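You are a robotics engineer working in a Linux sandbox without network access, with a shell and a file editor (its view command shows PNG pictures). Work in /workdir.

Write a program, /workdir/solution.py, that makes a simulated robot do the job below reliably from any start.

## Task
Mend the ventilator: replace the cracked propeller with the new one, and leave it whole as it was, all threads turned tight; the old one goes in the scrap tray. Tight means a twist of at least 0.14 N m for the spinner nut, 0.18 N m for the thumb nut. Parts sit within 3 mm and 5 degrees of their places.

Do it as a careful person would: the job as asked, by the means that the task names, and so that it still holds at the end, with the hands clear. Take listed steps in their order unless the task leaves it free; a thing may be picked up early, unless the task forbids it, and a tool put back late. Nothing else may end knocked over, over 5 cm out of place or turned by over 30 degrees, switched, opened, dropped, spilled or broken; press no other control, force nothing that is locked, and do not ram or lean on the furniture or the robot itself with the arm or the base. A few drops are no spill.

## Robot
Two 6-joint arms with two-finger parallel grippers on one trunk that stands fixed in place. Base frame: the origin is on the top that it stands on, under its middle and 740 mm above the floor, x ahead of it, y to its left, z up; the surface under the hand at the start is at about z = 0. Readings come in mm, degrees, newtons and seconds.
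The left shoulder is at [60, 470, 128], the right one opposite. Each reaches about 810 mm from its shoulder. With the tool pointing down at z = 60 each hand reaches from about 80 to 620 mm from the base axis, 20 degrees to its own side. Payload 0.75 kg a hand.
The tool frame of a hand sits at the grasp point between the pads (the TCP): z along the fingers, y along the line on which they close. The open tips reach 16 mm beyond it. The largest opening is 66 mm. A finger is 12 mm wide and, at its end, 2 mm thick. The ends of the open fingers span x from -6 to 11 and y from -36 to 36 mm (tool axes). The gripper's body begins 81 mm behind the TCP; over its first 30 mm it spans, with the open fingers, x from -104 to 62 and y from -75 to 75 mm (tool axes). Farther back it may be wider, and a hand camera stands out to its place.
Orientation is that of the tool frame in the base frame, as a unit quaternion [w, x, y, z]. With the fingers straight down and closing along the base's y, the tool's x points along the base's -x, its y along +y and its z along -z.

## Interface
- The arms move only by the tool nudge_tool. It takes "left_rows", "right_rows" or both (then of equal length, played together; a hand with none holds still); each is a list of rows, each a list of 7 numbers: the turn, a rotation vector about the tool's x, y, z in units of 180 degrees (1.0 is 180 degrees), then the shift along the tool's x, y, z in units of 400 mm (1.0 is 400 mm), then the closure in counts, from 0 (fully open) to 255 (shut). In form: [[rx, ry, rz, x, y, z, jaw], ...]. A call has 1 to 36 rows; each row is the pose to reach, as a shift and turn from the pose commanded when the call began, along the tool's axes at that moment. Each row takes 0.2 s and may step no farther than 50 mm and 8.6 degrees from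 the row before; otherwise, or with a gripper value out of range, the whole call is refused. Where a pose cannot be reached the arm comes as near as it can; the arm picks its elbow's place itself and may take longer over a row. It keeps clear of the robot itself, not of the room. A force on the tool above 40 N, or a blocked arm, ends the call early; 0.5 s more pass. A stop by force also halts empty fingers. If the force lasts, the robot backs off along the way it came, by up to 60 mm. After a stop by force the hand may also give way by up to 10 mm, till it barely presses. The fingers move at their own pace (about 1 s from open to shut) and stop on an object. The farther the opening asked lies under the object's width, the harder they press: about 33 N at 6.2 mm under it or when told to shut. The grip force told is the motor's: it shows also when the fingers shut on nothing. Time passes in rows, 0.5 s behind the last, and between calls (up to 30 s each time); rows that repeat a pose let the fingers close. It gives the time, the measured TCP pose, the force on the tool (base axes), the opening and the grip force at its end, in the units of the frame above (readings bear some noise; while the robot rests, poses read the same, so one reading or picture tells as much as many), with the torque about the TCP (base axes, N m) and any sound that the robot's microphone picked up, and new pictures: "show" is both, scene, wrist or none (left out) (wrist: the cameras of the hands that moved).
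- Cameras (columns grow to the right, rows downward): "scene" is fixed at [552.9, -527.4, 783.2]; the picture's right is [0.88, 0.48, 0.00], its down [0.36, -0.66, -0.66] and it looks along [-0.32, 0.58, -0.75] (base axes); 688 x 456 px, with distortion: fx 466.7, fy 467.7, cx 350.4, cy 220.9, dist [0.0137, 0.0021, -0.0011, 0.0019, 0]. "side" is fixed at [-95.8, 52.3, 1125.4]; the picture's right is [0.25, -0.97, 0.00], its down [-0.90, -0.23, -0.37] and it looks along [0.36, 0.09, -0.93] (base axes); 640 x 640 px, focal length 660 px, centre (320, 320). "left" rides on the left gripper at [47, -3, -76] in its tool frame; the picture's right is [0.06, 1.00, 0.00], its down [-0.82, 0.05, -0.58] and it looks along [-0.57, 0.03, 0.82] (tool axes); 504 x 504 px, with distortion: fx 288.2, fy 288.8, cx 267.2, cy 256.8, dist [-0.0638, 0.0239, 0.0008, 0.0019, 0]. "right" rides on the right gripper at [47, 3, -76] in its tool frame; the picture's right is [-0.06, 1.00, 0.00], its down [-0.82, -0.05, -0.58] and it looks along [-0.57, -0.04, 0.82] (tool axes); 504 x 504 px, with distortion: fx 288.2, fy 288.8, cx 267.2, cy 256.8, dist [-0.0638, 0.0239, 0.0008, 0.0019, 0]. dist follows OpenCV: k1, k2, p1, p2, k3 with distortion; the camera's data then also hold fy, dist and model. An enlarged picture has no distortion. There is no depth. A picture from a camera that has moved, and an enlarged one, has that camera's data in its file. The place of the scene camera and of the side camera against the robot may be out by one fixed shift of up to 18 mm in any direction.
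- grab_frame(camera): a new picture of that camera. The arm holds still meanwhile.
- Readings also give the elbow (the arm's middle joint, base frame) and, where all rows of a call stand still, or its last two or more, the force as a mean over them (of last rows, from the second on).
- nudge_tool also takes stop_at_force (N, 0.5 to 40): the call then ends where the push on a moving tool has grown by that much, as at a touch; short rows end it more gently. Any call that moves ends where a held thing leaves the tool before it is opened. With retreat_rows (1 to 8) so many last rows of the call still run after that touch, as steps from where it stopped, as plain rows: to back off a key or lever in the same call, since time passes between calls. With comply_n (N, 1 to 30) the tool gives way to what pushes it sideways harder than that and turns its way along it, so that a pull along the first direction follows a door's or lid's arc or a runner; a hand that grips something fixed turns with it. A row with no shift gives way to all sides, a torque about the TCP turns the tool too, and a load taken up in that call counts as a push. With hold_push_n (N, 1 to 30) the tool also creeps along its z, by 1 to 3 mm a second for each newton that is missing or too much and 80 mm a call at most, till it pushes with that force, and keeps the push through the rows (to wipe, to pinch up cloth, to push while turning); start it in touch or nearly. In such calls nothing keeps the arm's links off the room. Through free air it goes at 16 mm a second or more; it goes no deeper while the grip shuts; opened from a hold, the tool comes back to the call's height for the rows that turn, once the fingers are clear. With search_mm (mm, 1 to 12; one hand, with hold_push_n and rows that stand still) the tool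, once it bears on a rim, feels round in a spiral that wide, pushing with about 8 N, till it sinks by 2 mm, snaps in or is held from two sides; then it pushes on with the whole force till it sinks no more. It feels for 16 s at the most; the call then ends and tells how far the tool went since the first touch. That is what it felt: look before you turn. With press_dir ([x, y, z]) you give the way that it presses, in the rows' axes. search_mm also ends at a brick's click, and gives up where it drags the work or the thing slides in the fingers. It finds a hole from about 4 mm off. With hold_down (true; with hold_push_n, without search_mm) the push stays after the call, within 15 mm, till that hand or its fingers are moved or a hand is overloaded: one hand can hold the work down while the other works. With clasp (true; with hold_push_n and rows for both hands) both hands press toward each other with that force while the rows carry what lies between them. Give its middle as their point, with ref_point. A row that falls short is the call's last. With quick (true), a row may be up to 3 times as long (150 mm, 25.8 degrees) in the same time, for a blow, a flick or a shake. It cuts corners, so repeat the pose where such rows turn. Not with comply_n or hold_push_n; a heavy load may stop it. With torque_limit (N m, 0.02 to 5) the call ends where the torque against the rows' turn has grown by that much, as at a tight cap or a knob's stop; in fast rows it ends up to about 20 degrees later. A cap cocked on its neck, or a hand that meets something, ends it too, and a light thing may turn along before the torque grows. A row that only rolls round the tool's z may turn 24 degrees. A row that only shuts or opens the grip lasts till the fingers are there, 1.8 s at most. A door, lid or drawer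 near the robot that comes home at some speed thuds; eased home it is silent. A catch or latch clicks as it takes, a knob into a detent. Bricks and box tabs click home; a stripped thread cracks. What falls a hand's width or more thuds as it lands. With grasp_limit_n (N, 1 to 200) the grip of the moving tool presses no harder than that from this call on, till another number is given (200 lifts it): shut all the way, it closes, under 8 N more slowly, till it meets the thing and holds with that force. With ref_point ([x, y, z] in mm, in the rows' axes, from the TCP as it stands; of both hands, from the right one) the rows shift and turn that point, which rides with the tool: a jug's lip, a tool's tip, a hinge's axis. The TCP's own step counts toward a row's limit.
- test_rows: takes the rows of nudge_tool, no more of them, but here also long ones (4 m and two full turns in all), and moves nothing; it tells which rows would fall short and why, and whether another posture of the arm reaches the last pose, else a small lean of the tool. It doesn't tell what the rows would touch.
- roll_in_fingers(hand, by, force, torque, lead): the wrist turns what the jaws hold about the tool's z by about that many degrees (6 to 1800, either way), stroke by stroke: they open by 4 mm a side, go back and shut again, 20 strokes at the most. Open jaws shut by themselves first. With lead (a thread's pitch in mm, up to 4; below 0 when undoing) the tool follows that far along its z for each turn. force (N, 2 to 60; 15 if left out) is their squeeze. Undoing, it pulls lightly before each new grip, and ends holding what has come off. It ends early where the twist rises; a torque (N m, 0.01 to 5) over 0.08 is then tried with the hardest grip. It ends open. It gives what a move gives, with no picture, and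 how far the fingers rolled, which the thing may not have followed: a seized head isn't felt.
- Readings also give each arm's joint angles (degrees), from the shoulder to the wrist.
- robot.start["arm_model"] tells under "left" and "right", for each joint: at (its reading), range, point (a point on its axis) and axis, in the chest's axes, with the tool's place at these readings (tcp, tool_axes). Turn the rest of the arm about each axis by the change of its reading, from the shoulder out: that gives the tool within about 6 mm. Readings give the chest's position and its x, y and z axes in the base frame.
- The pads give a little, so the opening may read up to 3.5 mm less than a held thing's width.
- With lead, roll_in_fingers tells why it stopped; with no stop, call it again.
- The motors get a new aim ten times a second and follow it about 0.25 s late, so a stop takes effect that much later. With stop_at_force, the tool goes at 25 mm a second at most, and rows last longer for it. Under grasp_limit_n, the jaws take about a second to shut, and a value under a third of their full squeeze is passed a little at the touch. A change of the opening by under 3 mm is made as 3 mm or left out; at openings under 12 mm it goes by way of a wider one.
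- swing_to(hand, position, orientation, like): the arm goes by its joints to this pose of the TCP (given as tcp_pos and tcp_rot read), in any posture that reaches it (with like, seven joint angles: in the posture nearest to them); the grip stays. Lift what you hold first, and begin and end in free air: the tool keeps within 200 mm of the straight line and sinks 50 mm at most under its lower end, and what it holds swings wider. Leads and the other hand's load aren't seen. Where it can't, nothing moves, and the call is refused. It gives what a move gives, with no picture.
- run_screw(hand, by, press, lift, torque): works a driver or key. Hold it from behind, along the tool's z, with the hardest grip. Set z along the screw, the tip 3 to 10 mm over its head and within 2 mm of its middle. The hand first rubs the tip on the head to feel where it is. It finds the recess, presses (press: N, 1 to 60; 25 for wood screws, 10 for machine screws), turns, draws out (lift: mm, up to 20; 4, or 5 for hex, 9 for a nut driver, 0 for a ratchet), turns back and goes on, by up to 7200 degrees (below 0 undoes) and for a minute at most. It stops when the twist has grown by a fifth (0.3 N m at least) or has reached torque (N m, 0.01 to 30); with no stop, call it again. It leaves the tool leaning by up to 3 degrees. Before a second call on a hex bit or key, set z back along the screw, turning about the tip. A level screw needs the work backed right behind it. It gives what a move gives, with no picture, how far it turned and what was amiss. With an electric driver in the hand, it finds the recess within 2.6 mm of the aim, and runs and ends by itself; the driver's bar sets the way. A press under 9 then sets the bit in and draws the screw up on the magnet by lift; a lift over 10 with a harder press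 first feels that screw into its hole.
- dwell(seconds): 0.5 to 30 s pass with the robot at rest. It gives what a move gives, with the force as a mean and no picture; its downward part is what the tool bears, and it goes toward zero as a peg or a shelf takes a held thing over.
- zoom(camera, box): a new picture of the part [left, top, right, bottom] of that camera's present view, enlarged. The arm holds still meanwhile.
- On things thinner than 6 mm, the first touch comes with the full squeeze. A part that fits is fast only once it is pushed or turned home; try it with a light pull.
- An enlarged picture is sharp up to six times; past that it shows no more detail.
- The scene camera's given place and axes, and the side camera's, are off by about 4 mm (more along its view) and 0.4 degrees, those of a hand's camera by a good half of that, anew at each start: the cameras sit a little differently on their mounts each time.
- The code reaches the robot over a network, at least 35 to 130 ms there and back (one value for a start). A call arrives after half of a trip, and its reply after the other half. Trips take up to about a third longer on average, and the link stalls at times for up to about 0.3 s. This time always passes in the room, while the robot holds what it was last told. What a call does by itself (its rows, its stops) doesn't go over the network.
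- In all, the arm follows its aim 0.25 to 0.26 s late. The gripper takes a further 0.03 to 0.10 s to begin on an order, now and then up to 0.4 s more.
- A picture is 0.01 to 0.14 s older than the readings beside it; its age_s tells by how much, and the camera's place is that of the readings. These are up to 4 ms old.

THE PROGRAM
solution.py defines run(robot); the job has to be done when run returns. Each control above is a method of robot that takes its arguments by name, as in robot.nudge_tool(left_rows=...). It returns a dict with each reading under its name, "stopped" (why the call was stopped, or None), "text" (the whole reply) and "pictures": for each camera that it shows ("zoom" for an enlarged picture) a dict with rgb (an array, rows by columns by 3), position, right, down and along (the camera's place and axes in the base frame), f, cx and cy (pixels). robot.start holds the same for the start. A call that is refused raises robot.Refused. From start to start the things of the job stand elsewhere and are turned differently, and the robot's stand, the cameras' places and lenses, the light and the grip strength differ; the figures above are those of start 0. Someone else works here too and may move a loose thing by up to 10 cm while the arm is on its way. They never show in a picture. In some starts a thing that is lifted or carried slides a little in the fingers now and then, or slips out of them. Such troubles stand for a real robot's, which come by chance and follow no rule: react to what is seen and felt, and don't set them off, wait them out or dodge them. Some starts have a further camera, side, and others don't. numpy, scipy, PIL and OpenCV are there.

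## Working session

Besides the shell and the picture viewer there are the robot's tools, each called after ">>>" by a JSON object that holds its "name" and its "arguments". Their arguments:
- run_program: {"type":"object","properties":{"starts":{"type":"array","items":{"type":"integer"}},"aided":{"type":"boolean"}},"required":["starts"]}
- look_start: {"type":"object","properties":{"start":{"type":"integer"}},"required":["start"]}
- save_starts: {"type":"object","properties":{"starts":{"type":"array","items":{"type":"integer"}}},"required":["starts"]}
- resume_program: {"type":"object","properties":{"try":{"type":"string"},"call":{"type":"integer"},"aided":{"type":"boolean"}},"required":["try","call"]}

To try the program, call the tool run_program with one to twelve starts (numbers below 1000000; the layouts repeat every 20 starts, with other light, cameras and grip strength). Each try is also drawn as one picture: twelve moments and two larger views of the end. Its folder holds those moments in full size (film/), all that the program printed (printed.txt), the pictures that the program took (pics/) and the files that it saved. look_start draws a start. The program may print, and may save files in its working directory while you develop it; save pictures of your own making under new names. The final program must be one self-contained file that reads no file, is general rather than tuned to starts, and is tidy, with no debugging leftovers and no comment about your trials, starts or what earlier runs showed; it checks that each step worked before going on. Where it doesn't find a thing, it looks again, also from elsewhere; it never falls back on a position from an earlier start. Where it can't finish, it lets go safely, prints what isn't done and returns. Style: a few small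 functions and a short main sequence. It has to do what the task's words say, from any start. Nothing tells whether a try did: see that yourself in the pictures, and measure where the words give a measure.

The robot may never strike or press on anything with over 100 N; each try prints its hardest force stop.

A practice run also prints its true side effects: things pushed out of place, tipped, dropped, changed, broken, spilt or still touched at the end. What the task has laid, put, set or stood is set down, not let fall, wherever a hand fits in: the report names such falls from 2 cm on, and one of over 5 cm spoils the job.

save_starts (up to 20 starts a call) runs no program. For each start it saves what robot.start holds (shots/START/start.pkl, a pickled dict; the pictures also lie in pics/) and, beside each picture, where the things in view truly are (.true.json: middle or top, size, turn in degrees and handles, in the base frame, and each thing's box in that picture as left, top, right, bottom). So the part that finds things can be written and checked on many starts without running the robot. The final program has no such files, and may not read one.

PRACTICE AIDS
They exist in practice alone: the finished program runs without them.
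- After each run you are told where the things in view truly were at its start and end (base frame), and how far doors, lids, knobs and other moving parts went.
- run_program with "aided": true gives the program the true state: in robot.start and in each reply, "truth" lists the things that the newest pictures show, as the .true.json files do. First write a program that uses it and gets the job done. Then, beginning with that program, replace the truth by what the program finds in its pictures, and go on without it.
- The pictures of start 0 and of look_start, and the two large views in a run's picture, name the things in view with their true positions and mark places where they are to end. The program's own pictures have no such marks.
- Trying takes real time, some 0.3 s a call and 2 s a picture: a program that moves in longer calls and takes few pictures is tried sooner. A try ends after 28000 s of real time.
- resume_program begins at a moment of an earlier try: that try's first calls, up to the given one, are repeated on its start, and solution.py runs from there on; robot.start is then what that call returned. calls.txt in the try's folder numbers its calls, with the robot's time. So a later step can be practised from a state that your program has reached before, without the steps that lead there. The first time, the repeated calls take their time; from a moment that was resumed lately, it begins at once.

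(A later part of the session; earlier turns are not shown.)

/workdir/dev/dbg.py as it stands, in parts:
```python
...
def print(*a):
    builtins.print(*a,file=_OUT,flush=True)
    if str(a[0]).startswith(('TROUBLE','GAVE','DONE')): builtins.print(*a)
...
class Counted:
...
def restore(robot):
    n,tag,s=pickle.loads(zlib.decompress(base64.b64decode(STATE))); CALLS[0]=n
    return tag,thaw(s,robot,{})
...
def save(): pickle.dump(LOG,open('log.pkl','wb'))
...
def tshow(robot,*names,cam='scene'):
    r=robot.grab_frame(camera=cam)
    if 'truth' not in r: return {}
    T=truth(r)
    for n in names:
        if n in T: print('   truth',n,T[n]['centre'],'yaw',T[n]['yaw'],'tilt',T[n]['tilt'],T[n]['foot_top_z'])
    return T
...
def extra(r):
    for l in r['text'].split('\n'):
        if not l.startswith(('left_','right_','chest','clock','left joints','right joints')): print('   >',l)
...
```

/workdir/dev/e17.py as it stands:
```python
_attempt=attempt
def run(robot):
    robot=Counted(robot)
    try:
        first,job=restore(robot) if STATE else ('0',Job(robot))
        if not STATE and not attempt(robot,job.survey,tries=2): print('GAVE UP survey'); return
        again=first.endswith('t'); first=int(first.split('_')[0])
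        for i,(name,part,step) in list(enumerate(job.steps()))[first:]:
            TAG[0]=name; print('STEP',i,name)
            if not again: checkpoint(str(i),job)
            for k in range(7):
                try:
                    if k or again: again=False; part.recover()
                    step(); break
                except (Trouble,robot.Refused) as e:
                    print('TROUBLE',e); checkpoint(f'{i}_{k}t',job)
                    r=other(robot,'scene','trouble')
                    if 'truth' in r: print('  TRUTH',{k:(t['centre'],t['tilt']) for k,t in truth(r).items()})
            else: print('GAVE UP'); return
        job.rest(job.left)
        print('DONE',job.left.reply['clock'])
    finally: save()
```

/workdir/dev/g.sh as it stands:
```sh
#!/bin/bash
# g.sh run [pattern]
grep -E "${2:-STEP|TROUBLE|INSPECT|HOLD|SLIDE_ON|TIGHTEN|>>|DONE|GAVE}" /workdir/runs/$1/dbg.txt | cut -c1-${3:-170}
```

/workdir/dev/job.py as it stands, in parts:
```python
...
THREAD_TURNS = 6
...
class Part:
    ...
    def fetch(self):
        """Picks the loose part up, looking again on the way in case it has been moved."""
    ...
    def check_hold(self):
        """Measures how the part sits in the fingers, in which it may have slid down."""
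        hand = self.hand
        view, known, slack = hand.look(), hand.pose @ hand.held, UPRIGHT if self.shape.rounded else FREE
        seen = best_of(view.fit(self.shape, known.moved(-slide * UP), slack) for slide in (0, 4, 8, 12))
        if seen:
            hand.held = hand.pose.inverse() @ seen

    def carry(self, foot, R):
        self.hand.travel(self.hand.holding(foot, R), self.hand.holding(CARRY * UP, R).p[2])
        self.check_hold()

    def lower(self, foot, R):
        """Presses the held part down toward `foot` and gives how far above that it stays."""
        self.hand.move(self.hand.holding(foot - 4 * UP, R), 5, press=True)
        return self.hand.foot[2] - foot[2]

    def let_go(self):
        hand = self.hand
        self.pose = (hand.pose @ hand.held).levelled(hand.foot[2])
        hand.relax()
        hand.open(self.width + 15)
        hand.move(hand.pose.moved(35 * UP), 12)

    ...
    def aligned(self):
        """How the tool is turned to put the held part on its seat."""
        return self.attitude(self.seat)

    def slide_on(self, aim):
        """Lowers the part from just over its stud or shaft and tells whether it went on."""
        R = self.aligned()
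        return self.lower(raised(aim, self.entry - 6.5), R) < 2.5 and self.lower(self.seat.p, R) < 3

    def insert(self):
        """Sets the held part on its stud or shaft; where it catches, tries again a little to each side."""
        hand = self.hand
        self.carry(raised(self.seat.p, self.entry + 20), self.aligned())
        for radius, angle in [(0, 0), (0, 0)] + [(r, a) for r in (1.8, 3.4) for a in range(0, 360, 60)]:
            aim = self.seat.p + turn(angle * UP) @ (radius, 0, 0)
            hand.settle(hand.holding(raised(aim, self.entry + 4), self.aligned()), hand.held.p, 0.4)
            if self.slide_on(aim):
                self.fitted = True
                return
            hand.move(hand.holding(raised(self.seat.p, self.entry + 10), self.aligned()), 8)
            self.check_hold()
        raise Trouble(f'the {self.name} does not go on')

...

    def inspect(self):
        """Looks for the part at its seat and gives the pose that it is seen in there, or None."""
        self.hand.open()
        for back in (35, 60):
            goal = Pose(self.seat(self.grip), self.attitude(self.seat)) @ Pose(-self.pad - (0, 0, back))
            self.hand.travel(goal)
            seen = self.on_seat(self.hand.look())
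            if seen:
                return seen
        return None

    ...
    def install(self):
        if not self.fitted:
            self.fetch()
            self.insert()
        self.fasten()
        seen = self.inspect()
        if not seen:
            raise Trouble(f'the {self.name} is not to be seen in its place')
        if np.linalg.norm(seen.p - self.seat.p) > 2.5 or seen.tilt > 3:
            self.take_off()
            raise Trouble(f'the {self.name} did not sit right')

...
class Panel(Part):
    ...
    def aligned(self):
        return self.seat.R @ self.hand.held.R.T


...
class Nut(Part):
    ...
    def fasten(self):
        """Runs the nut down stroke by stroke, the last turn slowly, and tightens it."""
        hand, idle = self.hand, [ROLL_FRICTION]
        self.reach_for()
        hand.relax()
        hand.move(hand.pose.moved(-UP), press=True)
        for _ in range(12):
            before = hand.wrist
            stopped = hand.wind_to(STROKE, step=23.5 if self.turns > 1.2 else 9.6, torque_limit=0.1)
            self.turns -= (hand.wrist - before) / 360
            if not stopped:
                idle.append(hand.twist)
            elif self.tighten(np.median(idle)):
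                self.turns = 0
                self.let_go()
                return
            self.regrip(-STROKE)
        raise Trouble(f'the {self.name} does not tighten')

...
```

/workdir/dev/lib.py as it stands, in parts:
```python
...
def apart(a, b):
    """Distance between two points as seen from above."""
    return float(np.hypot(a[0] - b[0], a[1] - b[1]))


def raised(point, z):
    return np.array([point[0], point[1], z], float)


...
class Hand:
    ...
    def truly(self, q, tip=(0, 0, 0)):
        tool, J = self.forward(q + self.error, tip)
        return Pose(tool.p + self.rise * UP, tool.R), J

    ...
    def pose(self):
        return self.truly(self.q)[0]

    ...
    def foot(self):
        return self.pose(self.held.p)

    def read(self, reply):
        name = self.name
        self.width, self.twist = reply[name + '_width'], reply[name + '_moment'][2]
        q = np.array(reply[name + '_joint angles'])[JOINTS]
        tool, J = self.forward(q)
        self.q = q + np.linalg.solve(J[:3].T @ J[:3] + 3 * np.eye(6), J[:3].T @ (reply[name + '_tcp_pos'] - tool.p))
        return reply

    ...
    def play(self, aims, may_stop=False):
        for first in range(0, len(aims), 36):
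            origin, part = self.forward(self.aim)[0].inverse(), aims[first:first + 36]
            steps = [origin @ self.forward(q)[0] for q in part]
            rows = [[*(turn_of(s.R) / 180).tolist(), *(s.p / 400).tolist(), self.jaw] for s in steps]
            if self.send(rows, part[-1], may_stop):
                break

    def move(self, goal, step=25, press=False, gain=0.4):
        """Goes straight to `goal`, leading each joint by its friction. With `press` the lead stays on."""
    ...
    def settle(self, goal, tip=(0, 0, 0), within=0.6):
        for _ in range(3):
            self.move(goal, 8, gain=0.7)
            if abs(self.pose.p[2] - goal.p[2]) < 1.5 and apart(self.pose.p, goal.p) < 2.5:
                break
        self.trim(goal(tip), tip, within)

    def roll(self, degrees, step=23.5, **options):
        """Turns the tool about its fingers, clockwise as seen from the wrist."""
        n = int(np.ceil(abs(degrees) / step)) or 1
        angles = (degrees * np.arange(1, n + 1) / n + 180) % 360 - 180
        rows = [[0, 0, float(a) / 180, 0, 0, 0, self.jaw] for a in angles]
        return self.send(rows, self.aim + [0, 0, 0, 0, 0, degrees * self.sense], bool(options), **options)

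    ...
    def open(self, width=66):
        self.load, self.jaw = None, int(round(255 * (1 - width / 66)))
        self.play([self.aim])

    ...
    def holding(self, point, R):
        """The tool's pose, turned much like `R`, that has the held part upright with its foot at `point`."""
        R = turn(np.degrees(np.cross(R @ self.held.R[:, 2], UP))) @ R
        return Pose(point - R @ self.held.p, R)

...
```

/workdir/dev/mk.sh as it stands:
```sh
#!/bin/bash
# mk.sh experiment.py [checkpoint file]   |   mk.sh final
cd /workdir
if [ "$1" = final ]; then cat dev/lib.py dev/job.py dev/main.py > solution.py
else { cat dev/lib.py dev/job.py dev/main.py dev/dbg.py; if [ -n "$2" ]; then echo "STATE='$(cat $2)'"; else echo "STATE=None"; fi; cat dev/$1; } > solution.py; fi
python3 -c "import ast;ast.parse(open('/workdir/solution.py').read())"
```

View /tmp/a.png

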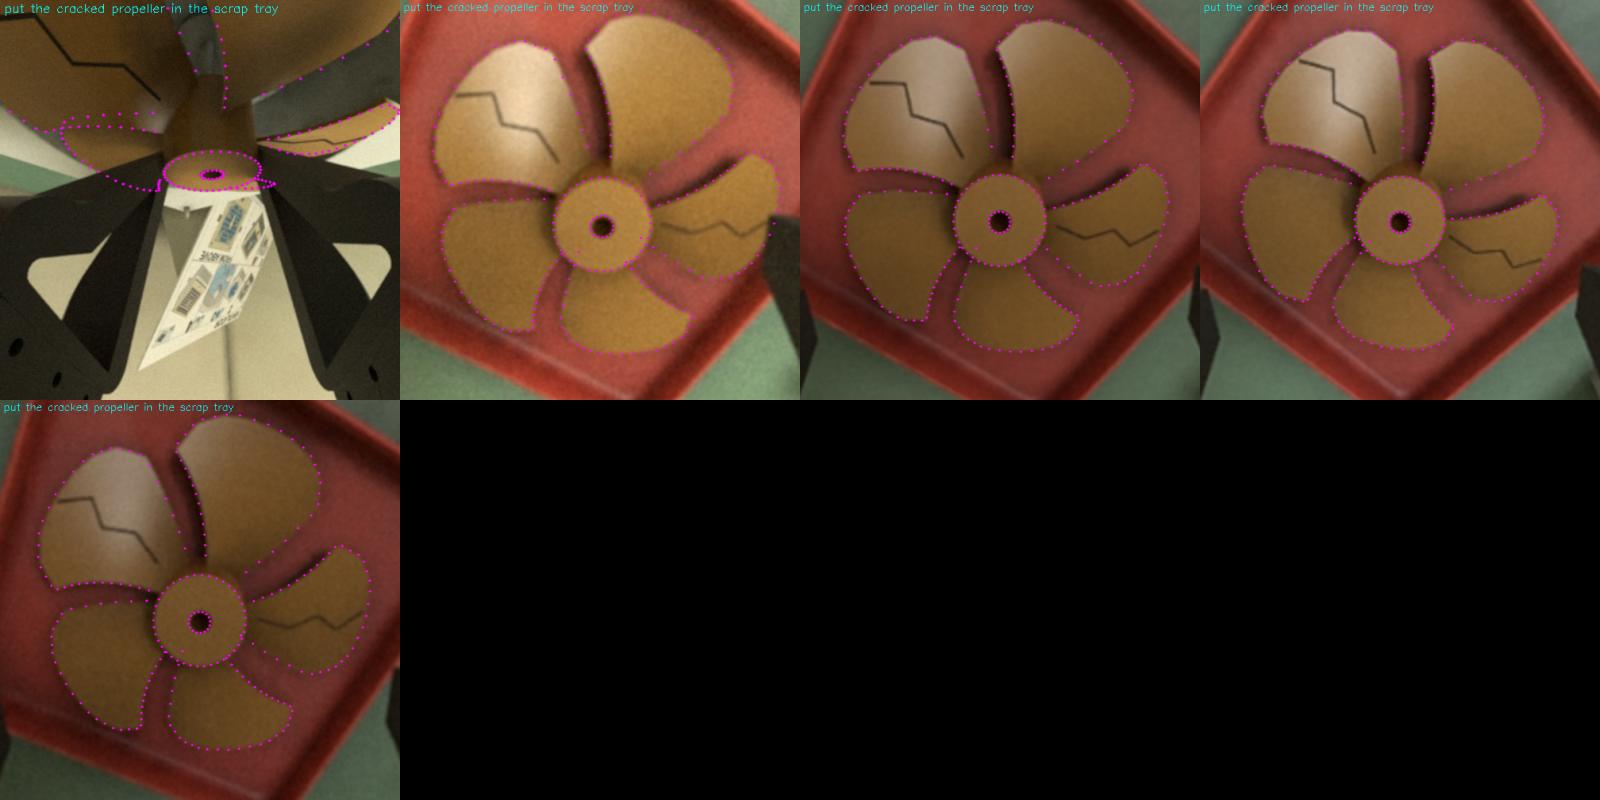

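```bash
cd /workdir; grep CHECKPOINT runs/025_start2/dbg.txt; cat > dev/e18.py <<'EOF'
def run(robot):
    robot=Counted(robot)
    try:
        first,job=restore(robot)
        p=job.thumb; h=p.hand
        p.fetch(); p.carry(raised(p.seat.p,p.entry+20),p.aligned())
        for off in ((0,0),(2.5,0),(0,2.5),(-2.5,0),(0,-2.5),(1.2,1.2)):
            aim=p.seat.p+(*off,0)
            h.settle(h.holding(raised(aim,p.entry+3),p.aligned()),h.held.p,0.4)
            print('BEFORE',off,h.foot-p.seat.p,h.reply['clock'],'aim-q',h.aim-h.q)
            r=robot.nudge_tool(left_rows=[[0,0,0,0,0,0,255]]*3,hold_push_n=8,search_mm=5)
            h.read(r); print('AFTER',h.foot-p.seat.p,r['clock'],h.force,'tilt',h.pose.tilt); extra(r)
            h.aim=h.q.copy()
            h.play([h.aim]); print('STILL',h.foot-p.seat.p,h.force)
            tshow(robot,'thumb nut')
            h.move(h.holding(raised(p.seat.p,p.entry+12),p.aligned()),8); p.check_hold()
    finally: save()
EOF
dev/mk.sh e18.py runs/025_start2/ck_7.txt
```

```text
CHECKPOINT 0 call 32
CHECKPOINT 1 call 90
CHECKPOINT 2 call 109
CHECKPOINT 3 call 165
CHECKPOINT 4 call 202
CHECKPOINT 5 call 243
CHECKPOINT 6 call 315
CHECKPOINT 7 call 346
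```

>>> {"name": "resume_program", "arguments": {"try": "025_start2", "call": 346, "aided": true}}

```text
start 2: the program ran to its end; ended at 744 s after 72 calls; force stops 0; side effects: kf nut is still touched; picture: runs/026_start2/film.png
truly, at the start (base frame, mm): propeller middle [174.0, -109.0, 16.0], turned 121.0 degrees; louvre panel middle [357.0, 100.0, 105.0], turned -90.0 degrees; spinner nut middle [370.0, 100.0, 83.0], turned -90.0 degrees; thumb nut middle [263.0, 100.0, 100.0], turned -90.0 degrees; cracked propeller middle [371.0, 100.0, 54.0], turned -90.0 degrees; scrap tray top [470.0, -150.0, 4.0], turned -90.0 degrees; scrap tray middle [470.0, -150.0, 15.0], turned -90.0 degrees
truly, at the end (base frame, mm): propeller middle [368.0, 100.0, 54.0], turned 109.0 degrees; louvre panel middle [358.0, 100.0, 105.0], turned -90.0 degrees; spinner nut middle [370.0, 100.0, 83.0], turned -68.0 degrees; thumb nut middle [265.0, 100.0, 128.0], turned -72.0 degrees; cracked propeller middle [472.0, -151.0, 20.0], turned -113.0 degrees; scrap tray top [470.0, -150.0, 4.0], turned -90.0 degrees; scrap tray middle [470.0, -150.0, 15.0], turned -90.0 degrees
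```

```bash
cd /workdir; dev/g.sh 026_start2 "BEFORE|AFTER|STILL|truth thumb|   > |>>" 330
```

```text
BEFORE (0, 0) [ 0.14  0.22 16.57] 649.9 aim-q [-0.16 -0.2   0.03 -0.03 -0.23 -0.74]
   >> stopped in row 3 (left hand): it sank and bears again, or is held from two sides; the commanded pose is now the measured one
AFTER [11.21 -4.19  6.63] 661.6 [-1.5  1.5  1.1] tilt 0.9867233128815016
   > the left tool went since the first touch: [9.0, -0.8, -8.0]
   > stopped in row 3 (left hand): it sank and bears again, or is held from two sides; the commanded pose is now the measured one
STILL [11.31 -4.2   6.73] [-1.5  1.8 -1. ]
   truth thumb nut [274.0, 96.0, 108.0] yaw -72.0 tilt 5 [96.0, 119.0]
BEFORE (2.5, 0) [ 3.    0.29 17.95] 673.1 aim-q [-0.03 -0.26 -0.13 -0.02  0.16  0.03]
   >> stopped in row 3 (left hand): it sank and bears again, or is held from two sides; the commanded pose is now the measured one
AFTER [-0.16  0.09  5.83] 683.5 [-0.3 -1.1  0.9] tilt 1.6080920062600703
   > the left tool went since the first touch: [-3.7, 0.5, -8.8]
   > stopped in row 3 (left hand): it sank and bears again, or is held from two sides; the commanded pose is now the measured one
STILL [-0.17  0.11  5.82] [0.5 0.3 1.9]
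   truth thumb nut [263.0, 100.0, 106.0] yaw -74.0 tilt 0 [96.0, 116.0]
BEFORE (0, 2.5) [ 0.19  2.76 16.08] 689.2 aim-q [ 0.04 -0.25 -0.35 -0.11  0.22  0.27]
   >> stopped in row 3 (left hand): it sank and bears again, or is held from two sides; the commanded pose is now the measured one
AFTER [-0.79 -0.    6.22] 698.8 [-0.9  1.4 -1.7] tilt 1.6944637005579544
   > the left tool went since the first touch: [-2.2, -1.0, -8.9]
   > stopped in row 3 (left hand): it sank and bears again, or is held from two sides; the commanded pose is now the measured one
STILL [-0.79 -0.    6.22] [-1.1  2.1 -2.2]
   truth thumb nut [263.0, 100.0, 106.0] yaw -72.0 tilt 0 [96.0, 116.0]
BEFORE (-2.5, 0) [-2.71  0.06 18.75] 707.0 aim-q [-0.02 -0.28 -0.13 -0.05  0.02 -0.04]
   >> stopped in row 3 (left hand): it sank and bears again, or is held from two sides; the commanded pose is now the measured one
AFTER [-0.2  -0.11  5.9 ] 714.4 [-0.6  1.6 -2.3] tilt 0.6359190780553015
   > the left tool went since the first touch: [1.3, 2.2, -9.0]
   > stopped in row 3 (left hand): it sank and bears again, or is held from two sides; the commanded pose is now the measured one
STILL [-0.19 -0.13  5.91] [-1.6  2.5 -2.5]
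   truth thumb nut [263.0, 100.0, 106.0] yaw -73.0 tilt 0 [96.0, 116.0]
BEFORE (0, -2.5) [ 0.13 -2.46 16.18] 720.1 aim-q [ 0.03 -0.23 -0.4   0.03  0.1   0.07]
   >> stopped in row 3 (left hand): it sank and bears again, or is held from two sides; the commanded pose is now the measured one
AFTER [ 6.7  -8.65  8.54] 728.0 [-2.1  3.9 -2. ] tilt 1.4327160490988287
   > the left tool went since the first touch: [5.5, -3.9, -6.6]
   > stopped in row 3 (left hand): it sank and bears again, or is held from two sides; the commanded pose is now the measured one
STILL [ 6.82 -8.4   8.65] [-2.   3.3 -2. ]
   truth thumb nut [270.0, 92.0, 109.0] yaw -72.0 tilt 0 [99.0, 119.0]
BEFORE (1.2, 1.2) [ 1.07  1.57 17.41] 734.1 aim-q [-0.04 -0.32 -0.27  0.09  0.12  0.01]
   >> stopped in row 3 (left hand): it sank and bears again, or is held from two sides; the commanded pose is now the measured one
AFTER [-0.46 -0.43  6.03] 741.3 [-1.   0.3 -1.8] tilt 1.8299858700579084
   > the left tool went since the first touch: [-2.9, 1.4, -8.8]
   > stopped in row 3 (left hand): it sank and bears again, or is held from two sides; the commanded pose is now the measured one
STILL [-0.45 -0.45  6.04] [-1.3  1.6 -2.3]
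   truth thumb nut [263.0, 100.0, 106.0] yaw -73.0 tilt 0 [96.0, 116.0]
```

```bash
cd /workdir; python3 - <<'EOF'
s=open('dev/lib.py').read()
def rep(a,b):
    global s
    assert s.count(a)==1,a
    s=s.replace(a,b)
rep('''    def roll(self, degrees''','''    def dip(self, depth):
        """Presses the tool down by the shoulder alone, which keeps it from drifting sideways."""
        step = np.zeros(6)
        step[1] = -depth / self.truly(self.q)[1][2, 1]
        start = self.q + self.sag + self.stiction * np.sign(step)
        self.play([start + k * step for k in (0, 0.25, 0.5, 0.75, 1, 1, 1)], may_stop=True)

    def roll(self, degrees''')
open('dev/lib.py','w').write(s)
EOF
cat > dev/e18.py <<'EOF'
def run(robot):
    robot=Counted(robot)
    try:
        first,job=restore(robot)
        p=job.thumb if first=='7' else job.spinner; h=p.hand
        p.fetch(); p.carry(raised(p.seat.p,p.entry+20),p.aligned())
        for off in ((0,0),(0,0),(0,0),(1,0),(0,1),(-1,0),(0,-1),(1.8,0),(0,1.8),(-1.8,0),(0,-1.8),(0,0)):
            aim=p.seat.p+(*off,0)
            h.settle(h.holding(raised(aim,p.entry+4),p.aligned()),h.held.p,0.4)
            b=h.foot-p.seat.p
            h.dip(h.foot[2]-(p.entry-8.5))
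            T=tshow(robot)[p.name]
            print('BEFORE',off,b,'AFTER',h.foot-p.seat.p,h.force,'tilt %.1f'%h.pose.tilt,T['centre'],T['tilt'])
            h.move(h.holding(raised(p.seat.p,p.entry+12),p.aligned()),8); p.check_hold()
    finally: save()
EOF
dev/mk.sh e18.py runs/025_start2/ck_7.txt
```

```text
(no output)
```

>>> {"name": "resume_program", "arguments": {"try": "025_start2", "call": 346, "aided": true}}

```text
start 2: the program ran to its end; ended at 759 s after 118 calls; force stops 0; side effects: kf nut is still touched; picture: runs/027_start2/film.png
truly, at the start (base frame, mm): propeller middle [174.0, -109.0, 16.0], turned 121.0 degrees; louvre panel middle [357.0, 100.0, 105.0], turned -90.0 degrees; spinner nut middle [370.0, 100.0, 83.0], turned -90.0 degrees; thumb nut middle [263.0, 100.0, 100.0], turned -90.0 degrees; cracked propeller middle [371.0, 100.0, 54.0], turned -90.0 degrees; scrap tray top [470.0, -150.0, 4.0], turned -90.0 degrees; scrap tray middle [470.0, -150.0, 15.0], turned -90.0 degrees
truly, at the end (base frame, mm): propeller middle [368.0, 100.0, 54.0], turned 109.0 degrees; louvre panel middle [358.0, 100.0, 105.0], turned -90.0 degrees; spinner nut middle [370.0, 100.0, 83.0], turned -68.0 degrees; thumb nut middle [264.0, 100.0, 127.0], turned -71.0 degrees; cracked propeller middle [472.0, -151.0, 20.0], turned -113.0 degrees; scrap tray top [470.0, -150.0, 4.0], turned -90.0 degrees; scrap tray middle [470.0, -150.0, 15.0], turned -90.0 degrees
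```

```bash
cd /workdir; dev/g.sh 027_start2 "BEFORE|>>" 330; dev/mk.sh e18.py runs/025_start2/ck_5.txt
```

```text
BEFORE (0, 0) [ 0.65 -0.23 16.4 ] AFTER [0.08 0.18 7.14] [-2.1  0.9  1.6] tilt 1.4 [263.0, 100.0, 107.0] 2
BEFORE (0, 0) [ 0.35  0.2  17.58] AFTER [-0.07  0.51  8.93] [0.9 0.1 1.9] tilt 0.9 [263.0, 100.0, 109.0] 1
BEFORE (0, 0) [ 0.26 -0.29 17.6 ] AFTER [-0.1   0.19  7.87] [-0.7  0.9  1.3] tilt 1.2 [263.0, 100.0, 108.0] 1
BEFORE (1, 0) [ 0.92 -0.08 18.43] AFTER [ 1.25 -0.37 15.  ] [-2.3  5.  11.5] tilt 0.2 [265.0, 99.0, 115.0] 0
BEFORE (0, 1) [ 0.26  0.98 16.64] AFTER [-0.72  0.45  6.17] [-2.7  1.3 -1.9] tilt 1.0 [263.0, 100.0, 106.0] 0
BEFORE (-1, 0) [-0.85  0.36 17.43] AFTER [-0.49  0.19  6.02] [-2.2  7.5 -2.1] tilt 1.2 [263.0, 100.0, 106.0] 0
BEFORE (0, -1) [ 0.26 -0.94 17.37] AFTER [-0.17 -0.13  6.86] [-2.5  3.9 -0.6] tilt 1.2 [263.0, 100.0, 107.0] 0
BEFORE (1.8, 0) [ 1.57  0.24 18.97] AFTER [ 1.81 -0.16 14.92] [-6.4  9.7  9.9] tilt 1.0 [265.0, 100.0, 115.0] 0
BEFORE (0, 1.8) [-0.3   1.89 19.08] AFTER [-0.77  0.9   8.04] [-0.9  0.9  1.4] tilt 1.0 [263.0, 101.0, 108.0] 0
BEFORE (-1.8, 0) [-1.41 -0.03 19.82] AFTER [-0.68  0.23  5.83] [-2.5  5.1  1. ] tilt 1.4 [263.0, 100.0, 106.0] 0
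BEFORE (0, -1.8) [ 0.26 -2.26 20.45] AFTER [ 0.15 -2.36 14.61] [-3.8  7.2 12.3] tilt 0.7 [264.0, 98.0, 115.0] 0
BEFORE (0, 0) [-0.04  0.39 17.8 ] AFTER [-0.66  0.38  6.26] [0.6 0.6 6.3] tilt 1.2 [263.0, 100.0, 106.0] 0
```

>>> {"name": "resume_program", "arguments": {"try": "025_start2", "call": 243, "aided": true}}

```text
start 2: the program ran to its end; ended at 570 s after 107 calls; force stops 0; side effects: kf spinner is still touched; picture: runs/028_start2/film.png
truly, at the start (base frame, mm): propeller middle [174.0, -109.0, 16.0], turned 121.0 degrees; louvre panel middle [357.0, 100.0, 105.0], turned -90.0 degrees; spinner nut middle [370.0, 100.0, 83.0], turned -90.0 degrees; thumb nut middle [263.0, 100.0, 100.0], turned -90.0 degrees; cracked propeller middle [371.0, 100.0, 54.0], turned -90.0 degrees; scrap tray top [470.0, -150.0, 4.0], turned -90.0 degrees; scrap tray middle [470.0, -150.0, 15.0], turned -90.0 degrees
truly, at the end (base frame, mm): propeller middle [368.0, 100.0, 54.0], turned 109.0 degrees; louvre panel middle [94.0, 195.0, 20.0], turned -90.0 degrees; spinner nut middle [369.0, 101.0, 109.0], turned -68.0 degrees; thumb nut middle [306.0, 279.0, 10.0], turned -69.0 degrees; cracked propeller middle [472.0, -151.0, 20.0], turned -113.0 degrees; scrap tray top [470.0, -150.0, 4.0], turned -90.0 degrees; scrap tray middle [470.0, -150.0, 15.0], turned -90.0 degrees
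```

```bash
cd /workdir; dev/g.sh 028_start2 "BEFORE|>>" 330
```

```text
BEFORE (0, 0) [-0.02  0.27 19.6 ] AFTER [-0.69 -0.11  6.03] [-2.1  0.7  7.3] tilt 1.5 [370.0, 100.0, 90.0] 0
BEFORE (0, 0) [ 0.28  0.09 16.06] AFTER [-0.4   0.27  6.08] [-4.1  5.4 -0.1] tilt 1.7 [370.0, 100.0, 90.0] 0
BEFORE (0, 0) [ 0.39  0.01 18.33] AFTER [ 0.5  -0.53  9.45] [-2.1  2.6  3.6] tilt 1.1 [371.0, 100.0, 94.0] 1
BEFORE (1, 0) [ 0.56  0.4  17.87] AFTER [-0.15  0.39  7.19] [-3.   2.7  0.3] tilt 1.8 [370.0, 100.0, 91.0] 0
BEFORE (0, 1) [-0.13  1.06 19.35] AFTER [-0.77  1.46 10.19] [-4.4  5.3  3.8] tilt 1.3 [370.0, 102.0, 94.0] 0
BEFORE (-1, 0) [-0.78 -0.07 18.37] AFTER [-1.3   0.4   9.69] [-2.4  4.   1.5] tilt 1.3 [369.0, 101.0, 94.0] 1
BEFORE (0, -1) [-0.18 -1.11 18.6 ] AFTER [-0.45 -0.06  5.81] [-4.2  4.9  4.8] tilt 1.7 [370.0, 100.0, 90.0] 0
BEFORE (1.8, 0) [ 1.78  0.04 19.14] AFTER [ 0.94  0.84 10.17] [-5.2  5.5  6. ] tilt 1.6 [371.0, 101.0, 94.0] 0
BEFORE (0, 1.8) [-0.13  1.87 18.86] AFTER [-0.7   2.39 10.09] [-6.1  6.4  7.7] tilt 1.6 [370.0, 102.0, 94.0] 0
BEFORE (-1.8, 0) [-1.48  0.09 18.78] AFTER [-1.48  0.49  9.54] [-1.5  1.9  5.5] tilt 1.1 [369.0, 101.0, 94.0] 0
BEFORE (0, -1.8) [ 0.08 -1.73 16.71] AFTER [-0.17 -1.74  9.95] [-1.9  4.1  6.6] tilt 1.3 [370.0, 98.0, 94.0] 1
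BEFORE (0, 0) [ 0.27 -0.29 18.22] AFTER [-0.48  0.06  5.84] [-5.4  5.6  1.8] tilt 1.7 [370.0, 100.0, 90.0] 0
```

```bash
cd /workdir; python3 - <<'EOF'
s=open('dev/job.py').read()
def rep(a,b):
    global s
    assert s.count(a)==1,a
    s=s.replace(a,b)
rep('''        R = self.aligned()
        return self.lower(raised(aim, self.entry - 6.5), R) < 2.5 and self.lower(self.seat.p, R) < 3
''','''        self.hand.dip(self.hand.foot[2] - self.entry + 8.5)
        return self.lower(raised(aim, self.entry - 6.5), self.aligned()) < 2.5 and self.lower(self.seat.p, self.aligned()) < 3
''')
rep('''[(0, 0), (0, 0)] + [(r, a) for r in (1.8, 3.4) for a in range(0, 360, 60)]''','''[(0, 0), (0, 0)] + [(r, a + 25 * r) for r in (1.2, 2.4) for a in range(0, 360, 60)]''')
rep('''        if np.linalg.norm(seen.p - self.seat.p) > 2.5 or seen.tilt > 3:
''','''        if not self.sits(seen):
''')
rep('''    def inspect(self):''','''    def sits(self, seen):
        return apart(seen.p, self.seat.p) < 3 and seen.p[2] - self.seat.p[2] < 2.5 and seen.tilt < 3

    def inspect(self):''')
rep('''    def slide_on(self, aim):
        self.turns = THREAD_TURNS
        return self.lower(raised(aim, self.entry - 6.5), self.aligned()) < 1.2
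''','''    def sits(self, seen):
        return super().sits(seen) and self.turns < 1

    def slide_on(self, aim):
        hand, self.turns = self.hand, THREAD_TURNS
        start = self.seat.p[2] + THREAD_TURNS * self.pitch
        hand.dip(hand.foot[2] - start + 2.5)
        return hand.foot[2] - start < 6 and self.lower(raised(aim, start), self.aligned()) < 1.8 and apart(hand.foot, self.seat.p) < 4
''')
rep('''                self.turns = 0
                self.let_go()''','''                self.turns = max(self.turns, 0)
                self.let_go()''')
open('dev/job.py','w').write(s)
EOF
dev/mk.sh e17.py
```

```text
(no output)
```

>>> {"name": "run_program", "arguments": {"starts": [1,3,4,5,6,7,9,10,11,12,14,15], "aided": true}}

```text
start 1: the program ran to its end; ended at 731 s after 427 calls; force stops 0; side effects: none; picture: runs/029_start1/film.png
truly, at the start (base frame, mm): propeller middle [175.0, -70.0, 16.0], turned 162.0 degrees; louvre panel middle [407.0, 100.0, 105.0], turned -90.0 degrees; spinner nut middle [420.0, 100.0, 83.0], turned -90.0 degrees; thumb nut middle [313.0, 100.0, 100.0], turned -90.0 degrees; cracked propeller middle [421.0, 100.0, 54.0], turned -90.0 degrees; scrap tray top [520.0, -150.0, 4.0], turned -90.0 degrees; scrap tray middle [520.0, -150.0, 15.0], turned -90.0 degrees
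truly, at the end (base frame, mm): propeller middle [419.0, 99.0, 54.0], turned 150.0 degrees; louvre panel middle [407.0, 100.0, 105.0], turned -90.0 degrees; spinner nut middle [420.0, 100.0, 83.0], turned -83.0 degrees; thumb nut middle [313.0, 100.0, 100.0], turned -95.0 degrees; cracked propeller middle [518.0, -144.0, 20.0], turned -111.0 degrees; scrap tray top [520.0, -150.0, 4.0], turned -90.0 degrees
DONE 730.9

start 3: the program ran to its end; ended at 860 s after 474 calls; force stops 0; side effects: none; picture: runs/029_start3/film.png
truly, at the start (base frame, mm): propeller middle [181.0, -140.0, 16.0], turned 112.0 degrees; louvre panel middle [357.0, 100.0, 105.0], turned -90.0 degrees; spinner nut middle [370.0, 100.0, 83.0], turned -90.0 degrees; thumb nut middle [263.0, 100.0, 100.0], turned -90.0 degrees; cracked propeller middle [371.0, 100.0, 54.0], turned -90.0 degrees; scrap tray top [470.0, -150.0, 4.0], turned -90.0 degrees; scrap tray middle [470.0, -150.0, 15.0], turned -90.0 degrees; fan leaflet middle [634.0, 333.0, 133.0], turned -92.0 degrees
truly, at the end (base frame, mm): propeller middle [368.0, 100.0, 54.0], turned 99.0 degrees; louvre panel middle [357.0, 101.0, 105.0], turned -90.0 degrees; spinner nut middle [370.0, 100.0, 83.0], turned -71.0 degrees; thumb nut middle [263.0, 100.0, 100.0], turned -96.0 degrees; cracked propeller middle [472.0, -148.0, 20.0], turned -112.0 degrees; scrap tray top [470.0, -150.0, 4.0], turned -90.0 degrees; scrap tray middle [470.0, -150.0, 15.0], turned -90.0 degrees
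TROUBLE the new propeller slipped out of the fingers
DONE 860.2

start 4: the program ran to its end; ended at 754 s after 428 calls; force stops 0; side effects: none; picture: runs/029_start4/film.png
truly, at the start (base frame, mm): propeller middle [121.0, -186.0, 16.0], turned -105.0 degrees; louvre panel middle [207.0, 50.0, 105.0], turned -90.0 degrees; spinner nut middle [220.0, 50.0, 83.0], turned -90.0 degrees; thumb nut middle [113.0, 50.0, 100.0], turned -90.0 degrees; cracked propeller middle [221.0, 50.0, 54.0], turned -90.0 degrees; scrap tray top [320.0, -200.0, 4.0], turned -90.0 degrees; scrap tray middle [320.0, -200.0, 15.0], turned -90.0 degrees; fan leaflet middle [456.0, 418.0, 133.0], turned -106.0 degrees
truly, at the end (base frame, mm): propeller middle [221.0, 48.0, 54.0], turned -116.0 degrees; louvre panel middle [207.0, 51.0, 105.0], turned -90.0 degrees; spinner nut middle [220.0, 50.0, 83.0], turned -39.0 degrees; thumb nut middle [113.0, 50.0, 100.0], turned -75.0 degrees; cracked propeller middle [322.0, -201.0, 20.0], turned -117.0 degrees; scrap tray top [320.0, -200.0, 4.0], turned -90.0 degrees; scrap tray middle [320.0, -200.0, 15.0], turned -90.0 degrees; fan leaflet middle [456.0, 418.0, 133.0], turned -106.0 degrees
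TROUBLE the new propeller is no longer where it was
DONE 753.7

start 5: the program ran to its end; ended at 811 s after 461 calls; force stops 0; side effects: none; picture: runs/029_start5/film.png
truly, at the start (base frame, mm): propeller middle [71.0, -181.0, 16.0], turned 35.0 degrees; louvre panel middle [257.0, 50.0, 105.0], turned -90.0 degrees; spinner nut middle [270.0, 50.0, 83.0], turned -90.0 degrees; thumb nut middle [163.0, 50.0, 100.0], turned -90.0 degrees; cracked propeller middle [271.0, 50.0, 54.0], turned -90.0 degrees; scrap tray top [370.0, -200.0, 4.0], turned -90.0 degrees; scrap tray middle [370.0, -200.0, 15.0], turned -90.0 degrees; fan leaflet middle [484.0, 399.0, 133.0], turned -104.0 degrees
truly, at the end (base frame, mm): propeller middle [270.0, 52.0, 54.0], turned 14.0 degrees; louvre panel middle [257.0, 50.0, 105.0], turned -90.0 degrees; spinner nut middle [270.0, 50.0, 83.0], turned -61.0 degrees; thumb nut middle [163.0, 50.0, 100.0], turned -166.0 degrees; cracked propeller middle [372.0, -199.0, 20.0], turned -117.0 degrees; scrap tray top [370.0, -200.0, 4.0], turned -90.0 degrees; scrap tray middle [370.0, -200.0, 15.0], turned -90.0 degrees; fan leaflet middle [484.0, 399.0, 133.0], turned -104.0 degrees
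DONE 811.0

start 6: the program ran to its end; ended at 760 s after 449 calls; force stops 0; side effects: none; picture: runs/029_start6/film.png
truly, at the start (base frame, mm): propeller middle [125.0, -180.0, 16.0], turned -140.0 degrees; louvre panel middle [257.0, 100.0, 105.0], turned -90.0 degrees; spinner nut middle [270.0, 100.0, 83.0], turned -90.0 degrees; thumb nut middle [163.0, 100.0, 100.0], turned -90.0 degrees; cracked propeller middle [271.0, 100.0, 54.0], turned -90.0 degrees; scrap tray top [370.0, -150.0, 4.0], turned -90.0 degrees; scrap tray middle [370.0, -150.0, 15.0], turned -90.0 degrees; fan leaflet middle [439.0, 457.0, 133.0], turned -77.0 degrees
truly, at the end (base frame, mm): propeller middle [270.0, 98.0, 54.0], turned -148.0 degrees; louvre panel middle [257.0, 101.0, 105.0], turned -90.0 degrees; spinner nut middle [270.0, 100.0, 83.0], turned -71.0 degrees; thumb nut middle [163.0, 100.0, 100.0], turned -97.0 degrees; cracked propeller middle [370.0, -149.0, 20.0], turned -114.0 degrees; scrap tray top [370.0, -150.0, 4.0], turned -90.0 degrees; fan leaflet middle [439.0, 457.0, 133.0], turned -77.0 degrees; scrap tray middle [370.0, -150.0, 15.0], turned -90.0 degrees
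TROUBLE the spinner nut is no longer where it was
DONE 760.0

start 7: the program ran to its end; ended at 766 s after 434 calls; force stops 0; side effects: none; picture: runs/029_start7/film.png
truly, at the start (base frame, mm): propeller middle [161.0, -123.0, 16.0], turned -151.0 degrees; louvre panel middle [357.0, 100.0, 105.0], turned -90.0 degrees; spinner nut middle [370.0, 100.0, 83.0], turned -90.0 degrees; thumb nut middle [263.0, 100.0, 100.0], turned -90.0 degrees; cracked propeller middle [371.0, 100.0, 54.0], turned -90.0 degrees; scrap tray top [470.0, -150.0, 4.0], turned -90.0 degrees; scrap tray middle [470.0, -150.0, 15.0], turned -90.0 degrees; fan leaflet middle [589.0, 447.0, 133.0], turned -80.0 degrees
truly, at the end (base frame, mm): propeller middle [370.0, 99.0, 54.0], turned -163.0 degrees; louvre panel middle [357.0, 101.0, 105.0], turned -90.0 degrees; spinner nut middle [370.0, 100.0, 83.0], turned -83.0 degrees; thumb nut middle [263.0, 100.0, 100.0], turned -95.0 degrees; cracked propeller middle [470.0, -150.0, 20.0], turned -112.0 degrees; scrap tray top [470.0, -150.0, 4.0], turned -90.0 degrees; scrap tray middle [470.0, -150.0, 15.0], turned -90.0 degrees
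DONE 765.7

start 9: the program ran to its end; ended at 771 s after 445 calls; force stops 0; side effects: none; picture: runs/029_start9/film.png
truly, at the start (base frame, mm): propeller middle [86.0, -179.0, 16.0], turned -112.0 degrees; louvre panel middle [207.0, 50.0, 105.0], turned -90.0 degrees; spinner nut middle [220.0, 50.0, 83.0], turned -90.0 degrees; thumb nut middle [113.0, 50.0, 100.0], turned -90.0 degrees; cracked propeller middle [221.0, 50.0, 54.0], turned -90.0 degrees; scrap tray top [320.0, -200.0, 4.0], turned -90.0 degrees; scrap tray middle [320.0, -200.0, 15.0], turned -90.0 degrees; fan leaflet middle [476.0, 256.0, 133.0], turned -91.0 degrees
truly, at the end (base frame, mm): propeller middle [221.0, 49.0, 54.0], turned -125.0 degrees; louvre panel middle [207.0, 51.0, 105.0], turned -90.0 degrees; spinner nut middle [220.0, 50.0, 83.0], turned -58.0 degrees; thumb nut middle [113.0, 50.0, 100.0], turned -58.0 degrees; cracked propeller middle [323.0, -199.0, 20.0], turned -117.0 degrees; scrap tray top [320.0, -200.0, 4.0], turned -90.0 degrees; scrap tray middle [320.0, -200.0, 15.0], turned -90.0 degrees; fan leaflet middle [476.0, 256.0, 133.0], turned -91.0 degrees
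DONE 771.0

start 10: the program ran to its end; ended at 775 s after 445 calls; force stops 0; side effects: none; picture: runs/029_start10/film.png
truly, at the start (base frame, mm): propeller middle [174.0, -65.0, 16.0], turned 84.0 degrees; louvre panel middle [407.0, 50.0, 105.0], turned -90.0 degrees; spinner nut middle [420.0, 50.0, 83.0], turned -90.0 degrees; thumb nut middle [313.0, 50.0, 100.0], turned -90.0 degrees; cracked propeller middle [421.0, 50.0, 54.0], turned -90.0 degrees; scrap tray top [520.0, -200.0, 4.0], turned -90.0 degrees; scrap tray middle [520.0, -200.0, 15.0], turned -90.0 degrees
truly, at the end (base frame, mm): propeller middle [419.0, 52.0, 54.0], turned 65.0 degrees; louvre panel middle [407.0, 51.0, 105.0], turned -90.0 degrees; spinner nut middle [420.0, 50.0, 83.0], turned -67.0 degrees; thumb nut middle [313.0, 50.0, 100.0], turned -108.0 degrees; cracked propeller middle [522.0, -198.0, 20.0], turned -114.0 degrees; scrap tray top [520.0, -200.0, 4.0], turned -90.0 degrees; scrap tray middle [520.0, -200.0, 15.0], turned -90.0 degrees
DONE 775.0

start 11: the program ran to its end; ended at 755 s after 421 calls; force stops 0; side effects: none; picture: runs/029_start11/film.png
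truly, at the start (base frame, mm): propeller middle [168.0, -111.0, 16.0], turned -20.0 degrees; louvre panel middle [357.0, 100.0, 105.0], turned -90.0 degrees; spinner nut middle [370.0, 100.0, 83.0], turned -90.0 degrees; thumb nut middle [263.0, 100.0, 100.0], turned -90.0 degrees; cracked propeller middle [371.0, 100.0, 54.0], turned -90.0 degrees; scrap tray top [470.0, -150.0, 4.0], turned -90.0 degrees; scrap tray middle [470.0, -150.0, 15.0], turned -90.0 degrees
truly, at the end (base frame, mm): propeller middle [371.0, 101.0, 54.0], turned -32.0 degrees; louvre panel middle [357.0, 101.0, 105.0], turned -90.0 degrees; spinner nut middle [370.0, 100.0, 83.0], turned -75.0 degrees; thumb nut middle [263.0, 100.0, 100.0], turned -94.0 degrees; cracked propeller middle [472.0, -149.0, 20.0], turned -112.0 degrees; scrap tray top [470.0, -150.0, 4.0], turned -90.0 degrees; scrap tray middle [470.0, -150.0, 15.0], turned -90.0 degrees
DONE 754.5

start 12: the program ran to its end; ended at 831 s after 466 calls; force stops 0; side effects: none; picture: runs/029_start12/film.png
truly, at the start (base frame, mm): propeller middle [188.0, -45.0, 16.0], turned -70.0 degrees; louvre panel middle [407.0, 100.0, 105.0], turned -90.0 degrees; spinner nut middle [420.0, 100.0, 83.0], turned -90.0 degrees; thumb nut middle [313.0, 100.0, 100.0], turned -90.0 degrees; cracked propeller middle [421.0, 100.0, 54.0], turned -90.0 degrees; scrap tray top [520.0, -150.0, 4.0], turned -90.0 degrees; scrap tray middle [520.0, -150.0, 15.0], turned -90.0 degrees; fan leaflet middle [701.0, 286.0, 133.0], turned -87.0 degrees
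truly, at the end (base frame, mm): propeller middle [422.0, 100.0, 54.0], turned -87.0 degrees; louvre panel middle [407.0, 100.0, 105.0], turned -90.0 degrees; spinner nut middle [420.0, 100.0, 83.0], turned -59.0 degrees; thumb nut middle [313.0, 100.0, 100.0], turned -109.0 degrees; cracked propeller middle [521.0, -148.0, 20.0], turned -113.0 degrees; scrap tray top [520.0, -150.0, 4.0], turned -90.0 degrees
TROUBLE the new propeller slipped out of the fingers
DONE 831.1

start 14: the program ran to its end; ended at 779 s after 443 calls; force stops 0; side effects: none; picture: runs/029_start14/film.png
truly, at the start (base frame, mm): propeller middle [263.0, -132.0, 16.0], turned -94.0 degrees; louvre panel middle [357.0, 100.0, 105.0], turned -90.0 degrees; spinner nut middle [370.0, 100.0, 83.0], turned -90.0 degrees; thumb nut middle [263.0, 100.0, 100.0], turned -90.0 degrees; cracked propeller middle [371.0, 100.0, 54.0], turned -90.0 degrees; scrap tray top [470.0, -150.0, 4.0], turned -90.0 degrees; scrap tray middle [470.0, -150.0, 15.0], turned -90.0 degrees; fan leaflet middle [613.0, 349.0, 133.0], turned -82.0 degrees
truly, at the end (base frame, mm): propeller middle [372.0, 100.0, 54.0], turned -94.0 degrees; louvre panel middle [357.0, 101.0, 105.0], turned -90.0 degrees; spinner nut middle [370.0, 100.0, 83.0], turned -78.0 degrees; thumb nut middle [263.0, 100.0, 100.0], turned -96.0 degrees; cracked propeller middle [473.0, -151.0, 20.0], turned -113.0 degrees; scrap tray top [470.0, -150.0, 4.0], turned -90.0 degrees; scrap tray middle [470.0, -150.0, 15.0], turned -90.0 degrees
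TROUBLE the new propeller is no longer where it was
DONE 779.1

start 15: the program ran to its end; ended at 797 s after 454 calls; force stops 0; side effects: none; picture: runs/029_start15/film.png
truly, at the start (base frame, mm): propeller middle [143.0, -168.0, 16.0], turned -25.0 degrees; louvre panel middle [257.0, 50.0, 105.0], turned -90.0 degrees; spinner nut middle [270.0, 50.0, 83.0], turned -90.0 degrees; thumb nut middle [163.0, 50.0, 100.0], turned -90.0 degrees; cracked propeller middle [271.0, 50.0, 54.0], turned -90.0 degrees; scrap tray top [370.0, -200.0, 4.0], turned -90.0 degrees; scrap tray middle [370.0, -200.0, 15.0], turned -90.0 degrees
truly, at the end (base frame, mm): propeller middle [271.0, 51.0, 54.0], turned -32.0 degrees; louvre panel middle [257.0, 51.0, 105.0], turned -90.0 degrees; spinner nut middle [270.0, 50.0, 83.0], turned -57.0 degrees; thumb nut middle [163.0, 50.0, 100.0], turned -94.0 degrees; cracked propeller middle [372.0, -203.0, 20.0], turned -117.0 degrees; scrap tray top [370.0, -200.0, 4.0], turned -90.0 degrees; scrap tray middle [370.0, -200.0, 15.0], turned -90.0 degrees; fan leaflet middle [520.0, 424.0, 133.0], turned -98.0 degrees
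TROUBLE the fingers closed to 0.0 mm, not on the thumb nut
DONE 797.0
```

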